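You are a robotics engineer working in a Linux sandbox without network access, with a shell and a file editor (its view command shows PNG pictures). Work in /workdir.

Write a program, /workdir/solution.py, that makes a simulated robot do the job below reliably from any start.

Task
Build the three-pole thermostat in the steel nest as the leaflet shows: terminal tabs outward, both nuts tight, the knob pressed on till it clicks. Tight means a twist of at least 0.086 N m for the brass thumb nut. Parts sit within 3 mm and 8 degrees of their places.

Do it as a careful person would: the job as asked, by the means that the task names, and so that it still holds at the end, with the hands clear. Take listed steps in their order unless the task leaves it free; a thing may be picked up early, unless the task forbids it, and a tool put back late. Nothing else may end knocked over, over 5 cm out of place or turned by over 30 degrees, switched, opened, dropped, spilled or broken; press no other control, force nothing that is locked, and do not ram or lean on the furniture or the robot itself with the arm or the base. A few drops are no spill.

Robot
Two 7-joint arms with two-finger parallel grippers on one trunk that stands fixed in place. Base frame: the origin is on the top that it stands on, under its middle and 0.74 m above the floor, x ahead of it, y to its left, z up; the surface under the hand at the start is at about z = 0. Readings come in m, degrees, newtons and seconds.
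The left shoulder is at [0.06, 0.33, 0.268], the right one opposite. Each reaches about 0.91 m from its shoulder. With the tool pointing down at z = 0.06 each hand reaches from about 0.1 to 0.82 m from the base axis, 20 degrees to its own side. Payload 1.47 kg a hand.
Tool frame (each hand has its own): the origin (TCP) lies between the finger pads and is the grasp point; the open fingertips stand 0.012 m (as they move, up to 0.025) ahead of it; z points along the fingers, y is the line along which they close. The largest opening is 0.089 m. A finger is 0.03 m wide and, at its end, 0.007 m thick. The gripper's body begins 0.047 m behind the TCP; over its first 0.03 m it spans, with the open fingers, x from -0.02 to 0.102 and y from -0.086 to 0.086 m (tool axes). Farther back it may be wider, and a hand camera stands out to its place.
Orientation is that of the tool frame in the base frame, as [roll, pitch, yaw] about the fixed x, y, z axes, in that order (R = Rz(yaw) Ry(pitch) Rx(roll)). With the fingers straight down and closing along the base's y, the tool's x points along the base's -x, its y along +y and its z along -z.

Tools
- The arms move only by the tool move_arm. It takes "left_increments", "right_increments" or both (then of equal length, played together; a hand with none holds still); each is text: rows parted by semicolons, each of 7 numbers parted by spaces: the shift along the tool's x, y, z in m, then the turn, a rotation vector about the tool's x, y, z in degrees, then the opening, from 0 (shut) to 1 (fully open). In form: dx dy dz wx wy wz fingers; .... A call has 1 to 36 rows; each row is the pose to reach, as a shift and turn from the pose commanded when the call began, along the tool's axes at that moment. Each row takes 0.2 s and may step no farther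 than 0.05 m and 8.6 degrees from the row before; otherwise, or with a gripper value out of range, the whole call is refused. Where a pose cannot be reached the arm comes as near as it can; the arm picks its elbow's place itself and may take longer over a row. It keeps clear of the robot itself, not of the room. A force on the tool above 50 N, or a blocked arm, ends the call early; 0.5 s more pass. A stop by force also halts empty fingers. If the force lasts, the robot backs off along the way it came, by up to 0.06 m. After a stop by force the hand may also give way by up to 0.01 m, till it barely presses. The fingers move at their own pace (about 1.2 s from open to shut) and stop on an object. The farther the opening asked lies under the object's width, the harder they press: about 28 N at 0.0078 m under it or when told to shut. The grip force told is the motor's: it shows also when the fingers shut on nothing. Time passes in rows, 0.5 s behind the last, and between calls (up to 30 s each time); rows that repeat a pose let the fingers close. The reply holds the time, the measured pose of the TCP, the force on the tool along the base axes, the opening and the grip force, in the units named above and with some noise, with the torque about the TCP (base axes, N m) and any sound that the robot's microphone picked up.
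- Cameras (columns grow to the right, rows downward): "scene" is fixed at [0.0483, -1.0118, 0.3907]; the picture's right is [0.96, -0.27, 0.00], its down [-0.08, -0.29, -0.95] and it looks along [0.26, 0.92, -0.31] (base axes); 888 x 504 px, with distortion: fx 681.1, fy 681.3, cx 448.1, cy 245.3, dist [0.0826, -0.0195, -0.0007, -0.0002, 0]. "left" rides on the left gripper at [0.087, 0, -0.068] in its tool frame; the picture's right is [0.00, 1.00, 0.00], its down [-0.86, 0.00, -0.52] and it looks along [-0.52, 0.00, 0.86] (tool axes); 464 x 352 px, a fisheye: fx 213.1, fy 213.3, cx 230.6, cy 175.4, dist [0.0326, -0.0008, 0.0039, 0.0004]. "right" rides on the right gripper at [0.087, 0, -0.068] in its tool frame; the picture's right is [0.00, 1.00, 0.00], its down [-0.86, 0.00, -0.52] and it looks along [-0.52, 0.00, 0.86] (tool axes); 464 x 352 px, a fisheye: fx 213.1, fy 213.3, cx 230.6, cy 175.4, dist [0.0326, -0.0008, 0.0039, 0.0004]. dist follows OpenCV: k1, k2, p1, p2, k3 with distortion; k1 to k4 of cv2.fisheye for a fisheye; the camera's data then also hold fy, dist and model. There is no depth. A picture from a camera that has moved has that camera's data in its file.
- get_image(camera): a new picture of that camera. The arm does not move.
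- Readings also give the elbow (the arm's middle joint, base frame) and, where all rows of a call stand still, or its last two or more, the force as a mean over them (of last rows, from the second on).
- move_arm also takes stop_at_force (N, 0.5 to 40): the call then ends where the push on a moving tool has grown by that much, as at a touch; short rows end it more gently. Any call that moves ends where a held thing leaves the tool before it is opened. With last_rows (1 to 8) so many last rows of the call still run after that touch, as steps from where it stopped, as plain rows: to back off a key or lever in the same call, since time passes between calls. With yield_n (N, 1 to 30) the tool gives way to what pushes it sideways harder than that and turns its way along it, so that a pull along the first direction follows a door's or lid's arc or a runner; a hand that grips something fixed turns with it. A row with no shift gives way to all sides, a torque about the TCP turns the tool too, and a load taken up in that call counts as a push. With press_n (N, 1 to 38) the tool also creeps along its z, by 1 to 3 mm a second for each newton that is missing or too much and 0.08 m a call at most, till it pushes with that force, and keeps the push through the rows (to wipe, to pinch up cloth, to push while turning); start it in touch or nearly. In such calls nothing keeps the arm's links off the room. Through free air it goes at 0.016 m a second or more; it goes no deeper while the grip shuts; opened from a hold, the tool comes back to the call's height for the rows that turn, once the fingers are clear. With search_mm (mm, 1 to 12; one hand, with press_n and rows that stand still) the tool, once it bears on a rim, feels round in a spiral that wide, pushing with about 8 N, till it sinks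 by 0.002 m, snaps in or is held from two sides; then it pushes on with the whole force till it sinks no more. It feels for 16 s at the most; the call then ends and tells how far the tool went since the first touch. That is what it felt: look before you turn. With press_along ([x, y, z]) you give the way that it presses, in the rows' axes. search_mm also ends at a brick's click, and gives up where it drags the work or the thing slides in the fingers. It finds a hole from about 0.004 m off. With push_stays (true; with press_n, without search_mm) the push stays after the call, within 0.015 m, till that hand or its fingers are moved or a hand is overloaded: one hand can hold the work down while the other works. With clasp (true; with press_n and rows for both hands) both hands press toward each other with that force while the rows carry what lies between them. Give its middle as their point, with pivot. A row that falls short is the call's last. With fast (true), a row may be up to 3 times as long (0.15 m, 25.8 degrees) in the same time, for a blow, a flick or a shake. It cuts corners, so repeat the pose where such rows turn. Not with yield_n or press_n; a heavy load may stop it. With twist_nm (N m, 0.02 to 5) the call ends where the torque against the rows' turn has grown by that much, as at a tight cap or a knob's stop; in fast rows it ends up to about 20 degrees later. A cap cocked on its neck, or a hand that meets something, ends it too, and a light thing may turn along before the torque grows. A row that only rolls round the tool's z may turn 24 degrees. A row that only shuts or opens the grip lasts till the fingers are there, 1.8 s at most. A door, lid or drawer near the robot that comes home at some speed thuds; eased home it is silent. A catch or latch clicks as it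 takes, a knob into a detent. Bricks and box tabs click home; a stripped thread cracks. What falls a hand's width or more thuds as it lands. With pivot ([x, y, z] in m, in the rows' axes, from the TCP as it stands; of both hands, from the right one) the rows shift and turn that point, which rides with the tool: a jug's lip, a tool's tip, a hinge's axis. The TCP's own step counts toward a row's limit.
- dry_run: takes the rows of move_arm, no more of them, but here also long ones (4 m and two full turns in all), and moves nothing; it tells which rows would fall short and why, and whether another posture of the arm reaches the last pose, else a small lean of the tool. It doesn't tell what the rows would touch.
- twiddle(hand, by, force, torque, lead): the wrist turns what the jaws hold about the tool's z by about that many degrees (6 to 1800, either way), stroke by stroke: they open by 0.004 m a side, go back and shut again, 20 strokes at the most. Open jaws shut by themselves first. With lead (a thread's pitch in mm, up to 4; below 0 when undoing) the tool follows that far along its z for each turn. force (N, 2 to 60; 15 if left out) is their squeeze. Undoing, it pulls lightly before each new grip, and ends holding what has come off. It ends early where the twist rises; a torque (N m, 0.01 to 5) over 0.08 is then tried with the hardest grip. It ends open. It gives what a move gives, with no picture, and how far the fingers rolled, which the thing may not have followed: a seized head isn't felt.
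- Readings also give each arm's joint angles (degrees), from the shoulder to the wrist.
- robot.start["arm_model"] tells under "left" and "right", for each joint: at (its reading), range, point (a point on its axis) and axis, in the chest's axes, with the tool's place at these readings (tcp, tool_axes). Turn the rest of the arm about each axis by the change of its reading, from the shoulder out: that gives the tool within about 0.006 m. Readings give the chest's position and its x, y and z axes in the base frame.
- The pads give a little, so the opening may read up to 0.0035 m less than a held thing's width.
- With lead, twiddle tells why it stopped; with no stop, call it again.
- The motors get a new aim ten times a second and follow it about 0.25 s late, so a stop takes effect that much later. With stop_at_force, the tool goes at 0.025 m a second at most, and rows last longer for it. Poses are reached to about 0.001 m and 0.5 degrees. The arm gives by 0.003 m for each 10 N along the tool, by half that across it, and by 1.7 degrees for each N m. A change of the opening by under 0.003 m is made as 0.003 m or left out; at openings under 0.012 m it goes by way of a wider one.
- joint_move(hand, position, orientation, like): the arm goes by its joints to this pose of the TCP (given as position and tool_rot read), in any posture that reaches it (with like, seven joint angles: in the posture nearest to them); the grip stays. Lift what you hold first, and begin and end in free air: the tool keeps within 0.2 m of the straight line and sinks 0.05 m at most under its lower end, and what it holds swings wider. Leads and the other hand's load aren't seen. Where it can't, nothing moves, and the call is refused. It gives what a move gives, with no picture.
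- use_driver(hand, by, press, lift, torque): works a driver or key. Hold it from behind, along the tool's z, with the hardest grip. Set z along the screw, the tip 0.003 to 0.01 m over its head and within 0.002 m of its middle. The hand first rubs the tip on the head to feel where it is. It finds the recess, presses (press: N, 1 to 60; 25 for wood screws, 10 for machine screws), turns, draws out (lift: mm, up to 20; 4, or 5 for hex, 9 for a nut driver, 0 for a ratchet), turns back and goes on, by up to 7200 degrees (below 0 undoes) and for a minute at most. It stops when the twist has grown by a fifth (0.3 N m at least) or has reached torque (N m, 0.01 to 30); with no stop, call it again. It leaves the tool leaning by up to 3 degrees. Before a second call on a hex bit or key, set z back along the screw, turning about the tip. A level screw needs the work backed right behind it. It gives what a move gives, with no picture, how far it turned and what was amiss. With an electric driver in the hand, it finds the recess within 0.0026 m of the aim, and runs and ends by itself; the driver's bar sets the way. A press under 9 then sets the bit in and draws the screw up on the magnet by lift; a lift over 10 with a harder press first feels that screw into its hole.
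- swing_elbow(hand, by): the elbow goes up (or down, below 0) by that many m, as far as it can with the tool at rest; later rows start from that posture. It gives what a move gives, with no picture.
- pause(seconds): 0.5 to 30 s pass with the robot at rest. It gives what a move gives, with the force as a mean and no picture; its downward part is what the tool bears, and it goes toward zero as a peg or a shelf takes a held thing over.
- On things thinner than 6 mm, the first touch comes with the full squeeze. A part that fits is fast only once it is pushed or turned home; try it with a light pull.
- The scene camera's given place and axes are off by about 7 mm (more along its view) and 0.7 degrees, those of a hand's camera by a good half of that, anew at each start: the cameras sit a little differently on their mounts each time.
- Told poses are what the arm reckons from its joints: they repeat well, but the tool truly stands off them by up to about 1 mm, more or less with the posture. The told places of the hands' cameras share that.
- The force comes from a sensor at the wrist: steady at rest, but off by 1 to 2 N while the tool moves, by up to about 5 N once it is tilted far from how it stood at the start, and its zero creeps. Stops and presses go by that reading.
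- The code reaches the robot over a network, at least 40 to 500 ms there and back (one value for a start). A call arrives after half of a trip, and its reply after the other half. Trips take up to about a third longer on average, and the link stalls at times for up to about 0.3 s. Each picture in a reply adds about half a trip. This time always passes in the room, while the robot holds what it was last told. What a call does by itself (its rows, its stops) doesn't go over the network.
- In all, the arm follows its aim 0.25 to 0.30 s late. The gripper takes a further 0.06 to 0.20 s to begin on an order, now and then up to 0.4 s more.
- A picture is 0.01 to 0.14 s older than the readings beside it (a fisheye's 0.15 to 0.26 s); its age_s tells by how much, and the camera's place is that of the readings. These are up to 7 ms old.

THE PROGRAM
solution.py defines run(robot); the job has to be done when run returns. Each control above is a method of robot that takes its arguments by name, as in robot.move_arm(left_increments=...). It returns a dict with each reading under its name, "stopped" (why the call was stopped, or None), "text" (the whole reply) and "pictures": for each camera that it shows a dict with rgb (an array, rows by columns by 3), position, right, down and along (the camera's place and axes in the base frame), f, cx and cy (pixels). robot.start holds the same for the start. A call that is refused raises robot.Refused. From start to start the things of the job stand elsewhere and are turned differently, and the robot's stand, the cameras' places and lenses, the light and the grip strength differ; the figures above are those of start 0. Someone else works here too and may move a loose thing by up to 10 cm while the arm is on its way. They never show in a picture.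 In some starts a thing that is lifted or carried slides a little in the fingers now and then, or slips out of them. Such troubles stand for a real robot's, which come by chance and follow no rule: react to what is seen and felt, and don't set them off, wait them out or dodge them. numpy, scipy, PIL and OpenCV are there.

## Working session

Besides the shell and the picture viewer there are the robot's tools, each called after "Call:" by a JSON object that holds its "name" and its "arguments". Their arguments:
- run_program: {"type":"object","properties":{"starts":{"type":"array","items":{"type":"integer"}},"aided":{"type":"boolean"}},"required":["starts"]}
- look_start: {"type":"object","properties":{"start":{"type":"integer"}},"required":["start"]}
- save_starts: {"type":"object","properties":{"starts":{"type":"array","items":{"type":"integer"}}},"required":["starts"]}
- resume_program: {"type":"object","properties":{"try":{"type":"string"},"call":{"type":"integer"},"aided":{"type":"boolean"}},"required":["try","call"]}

Start 0 reads:
time: 0.0
left_position: [0.4629, -0.0026, 0.2687]
left_tool_rot: [180.0, 0.0, -180.0]
left_wrist_force: [0.0, 0.0, 0.0]
left_wrist_torque: [0.0, 0.0, 0.0]
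left_gripper_width: 0.0888
left_finger_force: 0.2
left_joint angles: [27.7, 9.1, 12.9, 99.4, -2.1, 71.8, -138.9]
left_elbow: [0.1399, 0.2749, 0.5488]
right_position: [0.4141, -0.4261, 0.3122]
right_tool_rot: [179.9, -0.1, 180.0]
right_wrist_force: [0.0, 0.0, 0.0]
right_wrist_torque: [0.0, 0.0, 0.0]
right_gripper_width: 0.0888
right_finger_force: 0.1
right_joint angles: [-60.8, -28.3, 36.3, 124.0, 16.5, 80.1, 149.1]
right_elbow: [0.0378, -0.2262, 0.546]
chest position: [-0.0, 0.0, 0.2682]
chest axes: [[1.0, 0.0, 0.0], [0.0, 1.0, 0.0], [0.0, 0.0, 1.0]]
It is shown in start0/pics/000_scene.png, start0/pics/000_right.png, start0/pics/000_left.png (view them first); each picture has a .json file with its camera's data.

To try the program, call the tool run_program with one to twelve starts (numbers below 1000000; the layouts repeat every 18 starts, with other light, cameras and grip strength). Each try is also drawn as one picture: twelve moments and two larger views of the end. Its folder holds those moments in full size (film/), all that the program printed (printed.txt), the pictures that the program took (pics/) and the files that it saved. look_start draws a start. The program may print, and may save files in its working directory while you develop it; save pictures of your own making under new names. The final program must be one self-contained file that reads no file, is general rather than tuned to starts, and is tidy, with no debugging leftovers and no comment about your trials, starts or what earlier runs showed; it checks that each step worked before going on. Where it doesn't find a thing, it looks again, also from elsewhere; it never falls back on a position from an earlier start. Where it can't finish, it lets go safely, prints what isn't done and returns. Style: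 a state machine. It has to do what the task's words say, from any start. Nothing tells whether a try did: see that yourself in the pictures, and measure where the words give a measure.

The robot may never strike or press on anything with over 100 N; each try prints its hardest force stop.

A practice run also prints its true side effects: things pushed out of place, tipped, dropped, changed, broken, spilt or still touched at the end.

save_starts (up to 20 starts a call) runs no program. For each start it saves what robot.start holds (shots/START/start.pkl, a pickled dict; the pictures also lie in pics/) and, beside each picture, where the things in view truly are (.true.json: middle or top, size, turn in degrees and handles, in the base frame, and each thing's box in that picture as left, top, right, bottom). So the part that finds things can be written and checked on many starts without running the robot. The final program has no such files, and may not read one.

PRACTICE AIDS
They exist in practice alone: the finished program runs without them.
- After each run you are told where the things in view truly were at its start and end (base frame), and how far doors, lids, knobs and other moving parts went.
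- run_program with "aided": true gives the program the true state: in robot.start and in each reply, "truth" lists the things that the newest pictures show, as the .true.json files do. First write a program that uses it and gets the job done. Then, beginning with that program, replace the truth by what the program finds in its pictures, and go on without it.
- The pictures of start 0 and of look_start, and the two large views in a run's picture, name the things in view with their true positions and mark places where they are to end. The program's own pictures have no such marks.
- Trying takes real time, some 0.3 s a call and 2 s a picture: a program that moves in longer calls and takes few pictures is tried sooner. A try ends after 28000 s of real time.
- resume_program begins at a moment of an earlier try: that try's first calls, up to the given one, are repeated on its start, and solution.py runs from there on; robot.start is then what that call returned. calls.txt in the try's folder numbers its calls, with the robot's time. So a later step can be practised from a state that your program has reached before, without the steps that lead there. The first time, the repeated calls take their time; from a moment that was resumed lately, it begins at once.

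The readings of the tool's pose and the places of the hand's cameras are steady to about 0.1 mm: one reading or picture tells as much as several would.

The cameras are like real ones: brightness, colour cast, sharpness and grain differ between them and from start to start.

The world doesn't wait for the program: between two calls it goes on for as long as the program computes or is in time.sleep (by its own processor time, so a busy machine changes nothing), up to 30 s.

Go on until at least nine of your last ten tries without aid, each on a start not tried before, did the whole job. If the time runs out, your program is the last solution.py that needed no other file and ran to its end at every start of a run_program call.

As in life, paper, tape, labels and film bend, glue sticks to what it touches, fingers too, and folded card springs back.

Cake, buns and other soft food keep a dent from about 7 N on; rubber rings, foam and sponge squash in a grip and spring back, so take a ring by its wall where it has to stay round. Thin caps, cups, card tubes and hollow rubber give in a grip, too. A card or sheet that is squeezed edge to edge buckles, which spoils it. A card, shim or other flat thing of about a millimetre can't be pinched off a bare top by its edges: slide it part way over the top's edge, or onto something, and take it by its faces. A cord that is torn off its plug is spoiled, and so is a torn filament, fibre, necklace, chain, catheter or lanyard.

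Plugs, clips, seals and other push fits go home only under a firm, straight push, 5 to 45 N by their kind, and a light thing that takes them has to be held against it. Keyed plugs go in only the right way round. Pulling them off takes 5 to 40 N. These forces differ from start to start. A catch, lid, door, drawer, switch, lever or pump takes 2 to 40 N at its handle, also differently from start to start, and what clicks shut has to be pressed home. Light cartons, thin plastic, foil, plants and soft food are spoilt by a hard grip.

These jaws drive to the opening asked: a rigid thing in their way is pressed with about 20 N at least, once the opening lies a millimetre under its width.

```bash
cd /workdir; ls -laR . | head -60; cat start0/pics/*.json; nproc; free -g; python3 -V
```

```text
.:
total 16
drwxr-xr-x  4 agent agent 4096 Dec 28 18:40 .
drwxr-xr-x 22 root  root  4096 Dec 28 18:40 ..
drwxr-xr-x  2 agent agent 4096 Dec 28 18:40 pics
drwxr-xr-x  3 agent agent 4096 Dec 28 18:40 start0

./pics:
total 8
drwxr-xr-x 2 agent agent 4096 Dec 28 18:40 .
drwxr-xr-x 4 agent agent 4096 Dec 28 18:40 ..

./start0:
total 12
drwxr-xr-x 3 agent agent 4096 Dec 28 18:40 .
drwxr-xr-x 4 agent agent 4096 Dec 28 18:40 ..
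drwxr-xr-x 2 agent agent 4096 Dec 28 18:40 pics

./start0/pics:
total 1192
drwxr-xr-x 2 agent agent   4096 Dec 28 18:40 .
drwxr-xr-x 3 agent agent   4096 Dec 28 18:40 ..
-rw-r--r-- 1 agent agent    274 Jan  1  1970 000_left.json
-rw-r--r-- 1 agent agent 262570 Jan  1  1970 000_left.png
-rw-r--r-- 1 agent agent    271 Jan  1  1970 000_right.json
-rw-r--r-- 1 agent agent 273530 Jan  1  1970 000_right.png
-rw-r--r-- 1 agent agent    277 Jan  1  1970 000_scene.json
-rw-r--r-- 1 agent agent 655595 Jan  1  1970 000_scene.png
{"position": [0.3765, -0.0029, 0.3366], "right": [0.0008, 1.0, -0.0003], "down": [0.8565, -0.0006, 0.5162], "along": [0.5162, -0.0006, -0.8565], "f": 213.1, "cx": 230.6, "cy": 175.4, "fy": 213.3, "dist": [0.0326, -0.0008, 0.0039, 0.0004], "model": "fisheye", "age_s": 0.175}{"position": [0.3275, -0.4263, 0.3801], "right": [0.0006, 1.0, 0.0008], "down": [0.8575, -0.001, 0.5144], "along": [0.5144, 0.0004, -0.8575], "f": 213.1, "cx": 230.6, "cy": 175.4, "fy": 213.3, "dist": [0.0326, -0.0008, 0.0039, 0.0004], "model": "fisheye", "age_s": 0.237}{"position": [0.0483, -1.0118, 0.3907], "right": [0.9627, -0.2706, 0.0], "down": [-0.0828, -0.2946, -0.952], "along": [0.2576, 0.9165, -0.306], "f": 681.1, "cx": 448.1, "cy": 245.3, "fy": 681.3, "dist": [0.0826, -0.0195, -0.0007, -0.0002, 0], "model": "radial", "age_s": 0.056}2
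               total        used        free      shared  buff/cache   available
Mem:               3           0           3           0           0           3
Swap:              0           0           0
Python 3.13.15
```

View /workdir/start0/pics/000_scene.png

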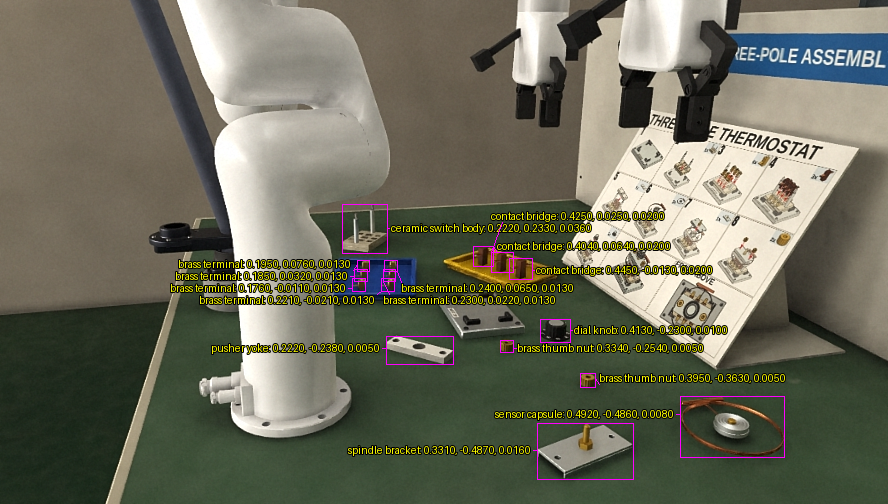

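View /workdir/start0/pics/000_right.png

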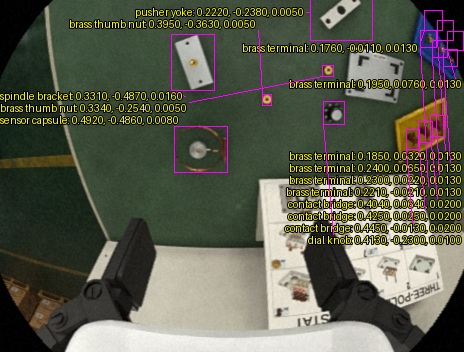

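View /workdir/start0/pics/000_left.png

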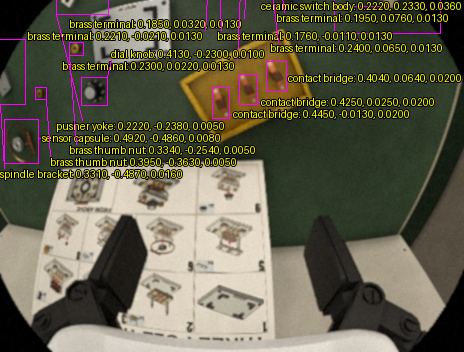

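Call:
{"name": "save_starts", "arguments": {"starts": [0,1,2,3,4,5,6,7,8,9,10,11,12,13,14,15,16,17]}}

```text
shots/0: start.pkl, pics/000_scene.true.json, pics/000_right.true.json, pics/000_left.true.json
shots/1: start.pkl, pics/000_scene.true.json, pics/000_right.true.json, pics/000_left.true.json
shots/2: start.pkl, pics/000_scene.true.json, pics/000_right.true.json, pics/000_left.true.json
shots/3: start.pkl, pics/000_scene.true.json, pics/000_right.true.json, pics/000_left.true.json
shots/4: start.pkl, pics/000_scene.true.json, pics/000_right.true.json, pics/000_left.true.json
shots/5: start.pkl, pics/000_scene.true.json, pics/000_right.true.json, pics/000_left.true.json
shots/6: start.pkl, pics/000_scene.true.json, pics/000_right.true.json, pics/000_left.true.json
shots/7: start.pkl, pics/000_scene.true.json, pics/000_right.true.json, pics/000_left.true.json
shots/8: start.pkl, pics/000_scene.true.json, pics/000_right.true.json, pics/000_left.true.json
shots/9: start.pkl, pics/000_scene.true.json, pics/000_right.true.json, pics/000_left.true.json
shots/10: start.pkl, pics/000_scene.true.json, pics/000_right.true.json, pics/000_left.true.json
shots/11: start.pkl, pics/000_scene.true.json, pics/000_right.true.json, pics/000_left.true.json
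shots/12: start.pkl, pics/000_scene.true.json, pics/000_right.true.json, pics/000_left.true.json
shots/13: start.pkl, pics/000_scene.true.json, pics/000_right.true.json, pics/000_left.true.json
shots/14: start.pkl, pics/000_scene.true.json, pics/000_right.true.json, pics/000_left.true.json
shots/15: start.pkl, pics/000_scene.true.json, pics/000_right.true.json, pics/000_left.true.json
shots/16: start.pkl, pics/000_scene.true.json, pics/000_right.true.json, pics/000_left.true.json
shots/17: start.pkl, pics/000_scene.true.json, pics/000_right.true.json, pics/000_left.true.json
```

```bash
cd /workdir; ls -R shots/0; python3 -c "
import json,pickle
for c in ['scene','right']:
    d=json.load(open(f'shots/0/pics/000_{c}.true.json'))
    print(type(d))
    for x in (d if isinstance(d,list) else d.items()): print(x)
s=pickle.load(open('shots/0/start.pkl','rb'))
for k,v in s.items():
    if k!='pictures': print(k,v)
    else:
        for c,p in v.items(): print(c,{a:(b if a!='rgb' else b.shape) for a,b in p.items()})
"; pip list 2>/dev/null; which gcc g++ cc
```

```text
shots/0:
pics
start.pkl

shots/0/pics:
000_left.json
000_left.png
000_left.true.json
000_right.json
000_right.png
000_right.true.json
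000_scene.json
000_scene.png
000_scene.true.json
<class 'dict'>
('time_s', 0.0)
('things', [{'name': 'ceramic switch body', 'centre': [0.222, 0.233, 0.036], 'size': [0.082, 0.054, 0.072], 'yaw': -124.0, 'tilt': 0, 'foot_top_z': [0.0, 0.072], 'box': [342, 204, 387, 253]}, {'name': 'brass terminal', 'centre': [0.195, 0.076, 0.013], 'size': [0.01, 0.02, 0.018], 'yaw': -107.0, 'tilt': 0, 'foot_top_z': [0.004, 0.022], 'box': [357, 260, 369, 271]}, {'name': 'brass terminal', 'centre': [0.185, 0.032, 0.013], 'size': [0.01, 0.02, 0.018], 'yaw': -102.0, 'tilt': 0, 'foot_top_z': [0.004, 0.022], 'box': [354, 269, 367, 281]}, {'name': 'brass terminal', 'centre': [0.176, -0.011, 0.013], 'size': [0.01, 0.02, 0.018], 'yaw': -97.0, 'tilt': 0, 'foot_top_z': [0.004, 0.022], 'box': [352, 278, 365, 291]}, {'name': 'brass terminal', 'centre': [0.24, 0.065, 0.013], 'size': [0.01, 0.02, 0.018], 'yaw': -107.0, 'tilt': 0, 'foot_top_z': [0.004, 0.022], 'box': [384, 260, 397, 271]}, {'name': 'brass terminal', 'centre': [0.23, 0.022, 0.013], 'size': [0.01, 0.02, 0.018], 'yaw': -102.0, 'tilt': 0, 'foot_top_z': [0.004, 0.022], 'box': [383, 269, 395, 281]}, {'name': 'brass terminal', 'centre': [0.221, -0.021, 0.013], 'size': [0.01, 0.02, 0.018], 'yaw': -97.0, 'tilt': 0, 'foot_top_z': [0.004, 0.022], 'box': [381, 278, 394, 291]}, {'name': 'contact bridge', 'centre': [0.404, 0.064, 0.02], 'size': [0.012, 0.046, 0.031], 'yaw': -59.0, 'tilt': 0, 'foot_top_z': [0.004, 0.035], 'box': [473, 246, 493, 266]}, {'name': 'contact bridge', 'centre': [0.425, 0.025, 0.02], 'size': [0.012, 0.046, 0.031], 'yaw': -63.0, 'tilt': 0, 'foot_top_z': [0.004, 0.035], 'box': [491, 252, 513, 272]}, {'name': 'contact bridge', 'centre': [0.445, -0.013, 0.02], 'size': [0.012, 0.046, 0.031], 'yaw': -67.0, 'tilt': 0, 'foot_top_z': [0.004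, 0.035], 'box': [509, 258, 532, 279]}, {'name': 'pusher yoke', 'centre': [0.222, -0.238, 0.005], 'size': [0.086, 0.024, 0.009], 'yaw': 136.0, 'tilt': 0, 'foot_top_z': [0.0, 0.009], 'box': [386, 336, 453, 364]}, {'name': 'sensor capsule', 'centre': [0.492, -0.486, 0.008], 'size': [0.097, 0.102, 0.016], 'yaw': -2.0, 'tilt': 0, 'foot_top_z': [0.0, 0.016], 'box': [680, 396, 784, 457]}, {'name': 'spindle bracket', 'centre': [0.331, -0.487, 0.016], 'size': [0.086, 0.04, 0.032], 'yaw': -163.0, 'tilt': 0, 'foot_top_z': [0.0, 0.032], 'box': [537, 423, 633, 479]}, {'name': 'brass thumb nut', 'centre': [0.334, -0.254, 0.005], 'size': [0.016, 0.016, 0.01], 'yaw': 84.0, 'tilt': 0, 'foot_top_z': [0.0, 0.01], 'box': [500, 340, 513, 352]}, {'name': 'brass thumb nut', 'centre': [0.395, -0.363, 0.005], 'size': [0.016, 0.016, 0.01], 'yaw': 162.0, 'tilt': 0, 'foot_top_z': [0.0, 0.01], 'box': [580, 373, 595, 387]}, {'name': 'dial knob', 'centre': [0.413, -0.23, 0.01], 'size': [0.04, 0.04, 0.019], 'yaw': 33.0, 'tilt': 0, 'foot_top_z': [0.0, 0.019], 'box': [540, 319, 570, 342]}])
<class 'dict'>
('time_s', 0.0)
('things', [{'name': 'ceramic switch body', 'centre': [0.222, 0.233, 0.036], 'size': [0.082, 0.054, 0.072], 'yaw': -124.0, 'tilt': 0, 'foot_top_z': [0.0, 0.072]}, {'name': 'brass terminal', 'centre': [0.195, 0.076, 0.013], 'size': [0.01, 0.02, 0.018], 'yaw': -107.0, 'tilt': 0, 'foot_top_z': [0.004, 0.022], 'box': [447, 31, 463, 50]}, {'name': 'brass terminal', 'centre': [0.185, 0.032, 0.013], 'size': [0.01, 0.02, 0.018], 'yaw': -102.0, 'tilt': 0, 'foot_top_z': [0.004, 0.022], 'box': [437, 20, 453, 40]}, {'name': 'brass terminal', 'centre': [0.176, -0.011, 0.013], 'size': [0.01, 0.02, 0.018], 'yaw': -97.0, 'tilt': 0, 'foot_top_z': [0.004, 0.022], 'box': [424, 10, 442, 30]}, {'name': 'brass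 terminal', 'centre': [0.24, 0.065, 0.013], 'size': [0.01, 0.02, 0.018], 'yaw': -107.0, 'tilt': 0, 'foot_top_z': [0.004, 0.022], 'box': [443, 49, 457, 66]}, {'name': 'brass terminal', 'centre': [0.23, 0.022, 0.013], 'size': [0.01, 0.02, 0.018], 'yaw': -102.0, 'tilt': 0, 'foot_top_z': [0.004, 0.022], 'box': [432, 40, 447, 57]}, {'name': 'brass terminal', 'centre': [0.221, -0.021, 0.013], 'size': [0.01, 0.02, 0.018], 'yaw': -97.0, 'tilt': 0, 'foot_top_z': [0.004, 0.022], 'box': [420, 30, 436, 47]}, {'name': 'contact bridge', 'centre': [0.404, 0.064, 0.02], 'size': [0.012, 0.046, 0.031], 'yaw': -59.0, 'tilt': 0, 'foot_top_z': [0.004, 0.035], 'box': [430, 115, 444, 136]}, {'name': 'contact bridge', 'centre': [0.425, 0.025, 0.02], 'size': [0.012, 0.046, 0.031], 'yaw': -63.0, 'tilt': 0, 'foot_top_z': [0.004, 0.035], 'box': [418, 121, 432, 142]}, {'name': 'contact bridge', 'centre': [0.445, -0.013, 0.02], 'size': [0.012, 0.046, 0.031], 'yaw': -67.0, 'tilt': 0, 'foot_top_z': [0.004, 0.035], 'box': [406, 129, 419, 149]}, {'name': 'pusher yoke', 'centre': [0.222, -0.238, 0.005], 'size': [0.086, 0.024, 0.009], 'yaw': 136.0, 'tilt': 0, 'foot_top_z': [0.0, 0.009], 'box': [310, -17, 372, 40]}, {'name': 'sensor capsule', 'centre': [0.492, -0.486, 0.008], 'size': [0.097, 0.102, 0.016], 'yaw': -2.0, 'tilt': 0, 'foot_top_z': [0.0, 0.016], 'box': [174, 126, 227, 172]}, {'name': 'spindle bracket', 'centre': [0.331, -0.487, 0.016], 'size': [0.086, 0.04, 0.032], 'yaw': -163.0, 'tilt': 0, 'foot_top_z': [0.0, 0.032], 'box': [171, 34, 214, 90]}, {'name': 'brass thumb nut', 'centre': [0.334, -0.254, 0.005], 'size': [0.016, 0.016, 0.01], 'yaw': 84.0, 'tilt': 0, 'foot_top_z': [0.0, 0.01], 'box': [322, 65, 333, 76]}, {'name': 'brass thumb nut', 'centre': [0.395, -0.363, 0.005], 'size': [0.016, 0.016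, 0.01], 'yaw': 162.0, 'tilt': 0, 'foot_top_z': [0.0, 0.01], 'box': [262, 94, 271, 105]}, {'name': 'dial knob', 'centre': [0.413, -0.23, 0.01], 'size': [0.04, 0.04, 0.019], 'yaw': 33.0, 'tilt': 0, 'foot_top_z': [0.0, 0.019], 'box': [323, 101, 344, 124]}])
stopped None
text time: 0.0
left_position: [0.4629, -0.0026, 0.2687]
left_tool_rot: [180.0, 0.0, -180.0]
left_wrist_force: [0.0, 0.0, 0.0]
left_wrist_torque: [0.0, 0.0, 0.0]
left_gripper_width: 0.0888
left_finger_force: 0.2
left_joint angles: [27.7, 9.1, 12.9, 99.4, -2.1, 71.8, -138.9]
left_elbow: [0.1399, 0.2749, 0.5488]
right_position: [0.4141, -0.4261, 0.3122]
right_tool_rot: [179.9, -0.1, 180.0]
right_wrist_force: [0.0, 0.0, 0.0]
right_wrist_torque: [0.0, 0.0, 0.0]
right_gripper_width: 0.0888
right_finger_force: 0.1
right_joint angles: [-60.8, -28.3, 36.3, 124.0, 16.5, 80.1, 149.1]
right_elbow: [0.0378, -0.2262, 0.546]
chest position: [-0.0, 0.0, 0.2682]
chest axes: [[1.0, 0.0, 0.0], [0.0, 1.0, 0.0], [0.0, 0.0, 1.0]]
time 0.0
left_position [0.4629, -0.0026, 0.2687]
left_tool_rot [180.0, 0.0, -180.0]
left_wrist_force [0.0, 0.0, 0.0]
left_wrist_torque [0.0, 0.0, 0.0]
left_gripper_width 0.0888
left_finger_force 0.2
left_joint angles [27.7, 9.1, 12.9, 99.4, -2.1, 71.8, -138.9]
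left_elbow [0.1399, 0.2749, 0.5488]
right_position [0.4141, -0.4261, 0.3122]
right_tool_rot [179.9, -0.1, 180.0]
right_wrist_force [0.0, 0.0, 0.0]
right_wrist_torque [0.0, 0.0, 0.0]
right_gripper_width 0.0888
right_finger_force 0.1
right_joint angles [-60.8, -28.3, 36.3, 124.0, 16.5, 80.1, 149.1]
right_elbow [0.0378, -0.2262, 0.546]
chest position [-0.0, 0.0, 0.2682]
chest axes [[1.0, 0.0, 0.0], [0.0, 1.0, 0.0], [0.0, 0.0, 1.0]]
scene {'position': array([ 0.0483, -1.0118,  0.3907]), 'right': array([ 0.9627, -0.2706,  0.    ]), 'down': array([-0.0828, -0.2946, -0.952 ]), 'along': array([ 0.2576,  0.9165, -0.306 ]), 'f': 681.1, 'cx': 448.1, 'cy': 245.3, 'fy': 681.3, 'dist': array([ 0.0826, -0.0195, -0.0007, -0.0002,  0.    ]), 'model': 'radial', 'age_s': 0.056, 'rgb': (504, 888, 3)}
right {'position': array([ 0.3275, -0.4263,  0.3801]), 'right': array([6.e-04, 1.e+00, 8.e-04]), 'down': array([ 0.8575, -0.001 ,  0.5144]), 'along': array([ 5.144e-01,  4.000e-04, -8.575e-01]), 'f': 213.1, 'cx': 230.6, 'cy': 175.4, 'fy': 213.3, 'dist': array([ 0.0326, -0.0008,  0.0039,  0.0004]), 'model': 'fisheye', 'age_s': 0.237, 'rgb': (352, 464, 3)}
left {'position': array([ 0.3765, -0.0029,  0.3366]), 'right': array([ 8.e-04,  1.e+00, -3.e-04]), 'down': array([ 8.565e-01, -6.000e-04,  5.162e-01]), 'along': array([ 5.162e-01, -6.000e-04, -8.565e-01]), 'f': 213.1, 'cx': 230.6, 'cy': 175.4, 'fy': 213.3, 'dist': array([ 0.0326, -0.0008,  0.0039,  0.0004]), 'model': 'fisheye', 'age_s': 0.175, 'rgb': (352, 464, 3)}
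arm_model {'left': {'at': [27.69, 9.05, 12.89, 99.42, -2.12, 71.77, -138.92], 'range': [[-175.0, 175.0], [-116.0, 118.0], [-175.0, 175.0], [-3.0, 181.0], [-175.0, 175.0], [-95.0, 178.0], [-175.0, 175.0]], 'point': [[0.06, 0.33, 0.0], [0.06, 0.33, 0.0], [0.1008, 0.3086, 0.2894], [0.1401, 0.2747, 0.2813], [0.4055, 0.0472, 0.2477], [0.4055, 0.0472, 0.2477], [0.4628, -0.0027, 0.1507]], 'axis': [[0.0, 0.0, -1.0], [0.4646, 0.8855, 0.0], [-0.1393, 0.0731, -0.9875], [0.6479, 0.7609, -0.0351], [-0.7159, 0.6241, 0.313], [0.6571, 0.7538, 0.0], [0.0001, -0.0001, 1.0]], 'slides': [False, False, False, False, False, False, False], 'tcp': [0.4628, -0.0027, 0.0009], 'tool_axes': [[-1.0, 0.0, 0.0001], [0.0, 1.0, 0.0001], [-0.0001, 0.0001, -1.0]]}, 'right': {'at': [-60.82, -28.3, 36.29, 123.97, 16.55, 80.05, 149.1], 'range': [[-175.0, 175.0], [-116.0, 118.0], [-175.0, 175.0], [-3.0, 181.0], [-175.0, 175.0], [-95.0, 178.0], [-175.0, 175.0]], 'point': [[0.06, -0.33, 0.0], [0.06, -0.33, 0.0], [-0.0077, -0.2087, 0.258], [0.0376, -0.2261, 0.2781], [0.3494, -0.3871, 0.2913], [0.3494, -0.3871, 0.2913], [0.4144, -0.4261, 0.1941]], 'axis': [[0.0, 0.0, 1.0], [0.8731, 0.4875, 0.0], [-0.2311, 0.4139, 0.8805], [0.4497, 0.848, -0.2806], [0.8447, -0.5059, -0.1751], [0.5138, 0.8579, -0.0002], [-0.0021, 0.001, -1.0]], 'slides': [False, False, False, False, False, False, False], 'tcp': [0.4141, -0.4259, 0.0443], 'tool_axes': [[-1.0, 0.0002, 0.0021], [0.0002, 1.0, 0.001], [-0.0021, 0.001, -1.0]]}}which: no gcc in (/usr/local/sbin:/usr/local/bin:/usr/sbin:/usr/bin:/sbin:/bin)
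which: no g++ in (/usr/local/sbin:/usr/local/bin:/usr/sbin:/usr/bin:/sbin:/bin)
which: no cc in (/usr/local/sbin:/usr/local/bin:/usr/sbin:/usr/bin:/sbin:/bin)
```

```bash
cd /workdir; python3 -c "
import cv2,scipy,numpy,PIL
print(cv2.__version__,scipy.__version__,numpy.__version__,PIL.__version__)
import numpy as np
ims=[cv2.imread(f'shots/{i}/pics/000_scene.png') for i in range(18)]
for k in range(3):
    rows=[np.hstack(ims[k*6+2*j:k*6+2*j+2]) for j in range(3)]
    cv2.imwrite(f'/tmp/sc{k}.png',np.vstack(rows))
im=ims[0][90:380,550:870]
cv2.imwrite('/tmp/leaf.png',cv2.resize(im,None,fx=4,fy=4,interpolation=cv2.INTER_CUBIC))
"; python3 -c "import matplotlib; print('mpl')"; python3 -c "import numba"; python3 -c "import torch"; python3 -c "import sklearn"; python3 -c "import mujoco"
```

```text
4.12.0 1.16.1 2.3.5 12.3.0Traceback (most recent call last):
  File "<string>", line 1, in <module>
    import matplotlib; print('mpl')
    ^^^^^^^^^^^^^^^^^
ModuleNotFoundError: No module named 'matplotlib'
Traceback (most recent call last):
  File "<string>", line 1, in <module>
    import numba
ModuleNotFoundError: No module named 'numba'
Traceback (most recent call last):
  File "<string>", line 1, in <module>
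    import torch
ModuleNotFoundError: No module named 'torch'
Traceback (most recent call last):
  File "<string>", line 1, in <module>
    import sklearn
ModuleNotFoundError: No module named 'sklearn'
```

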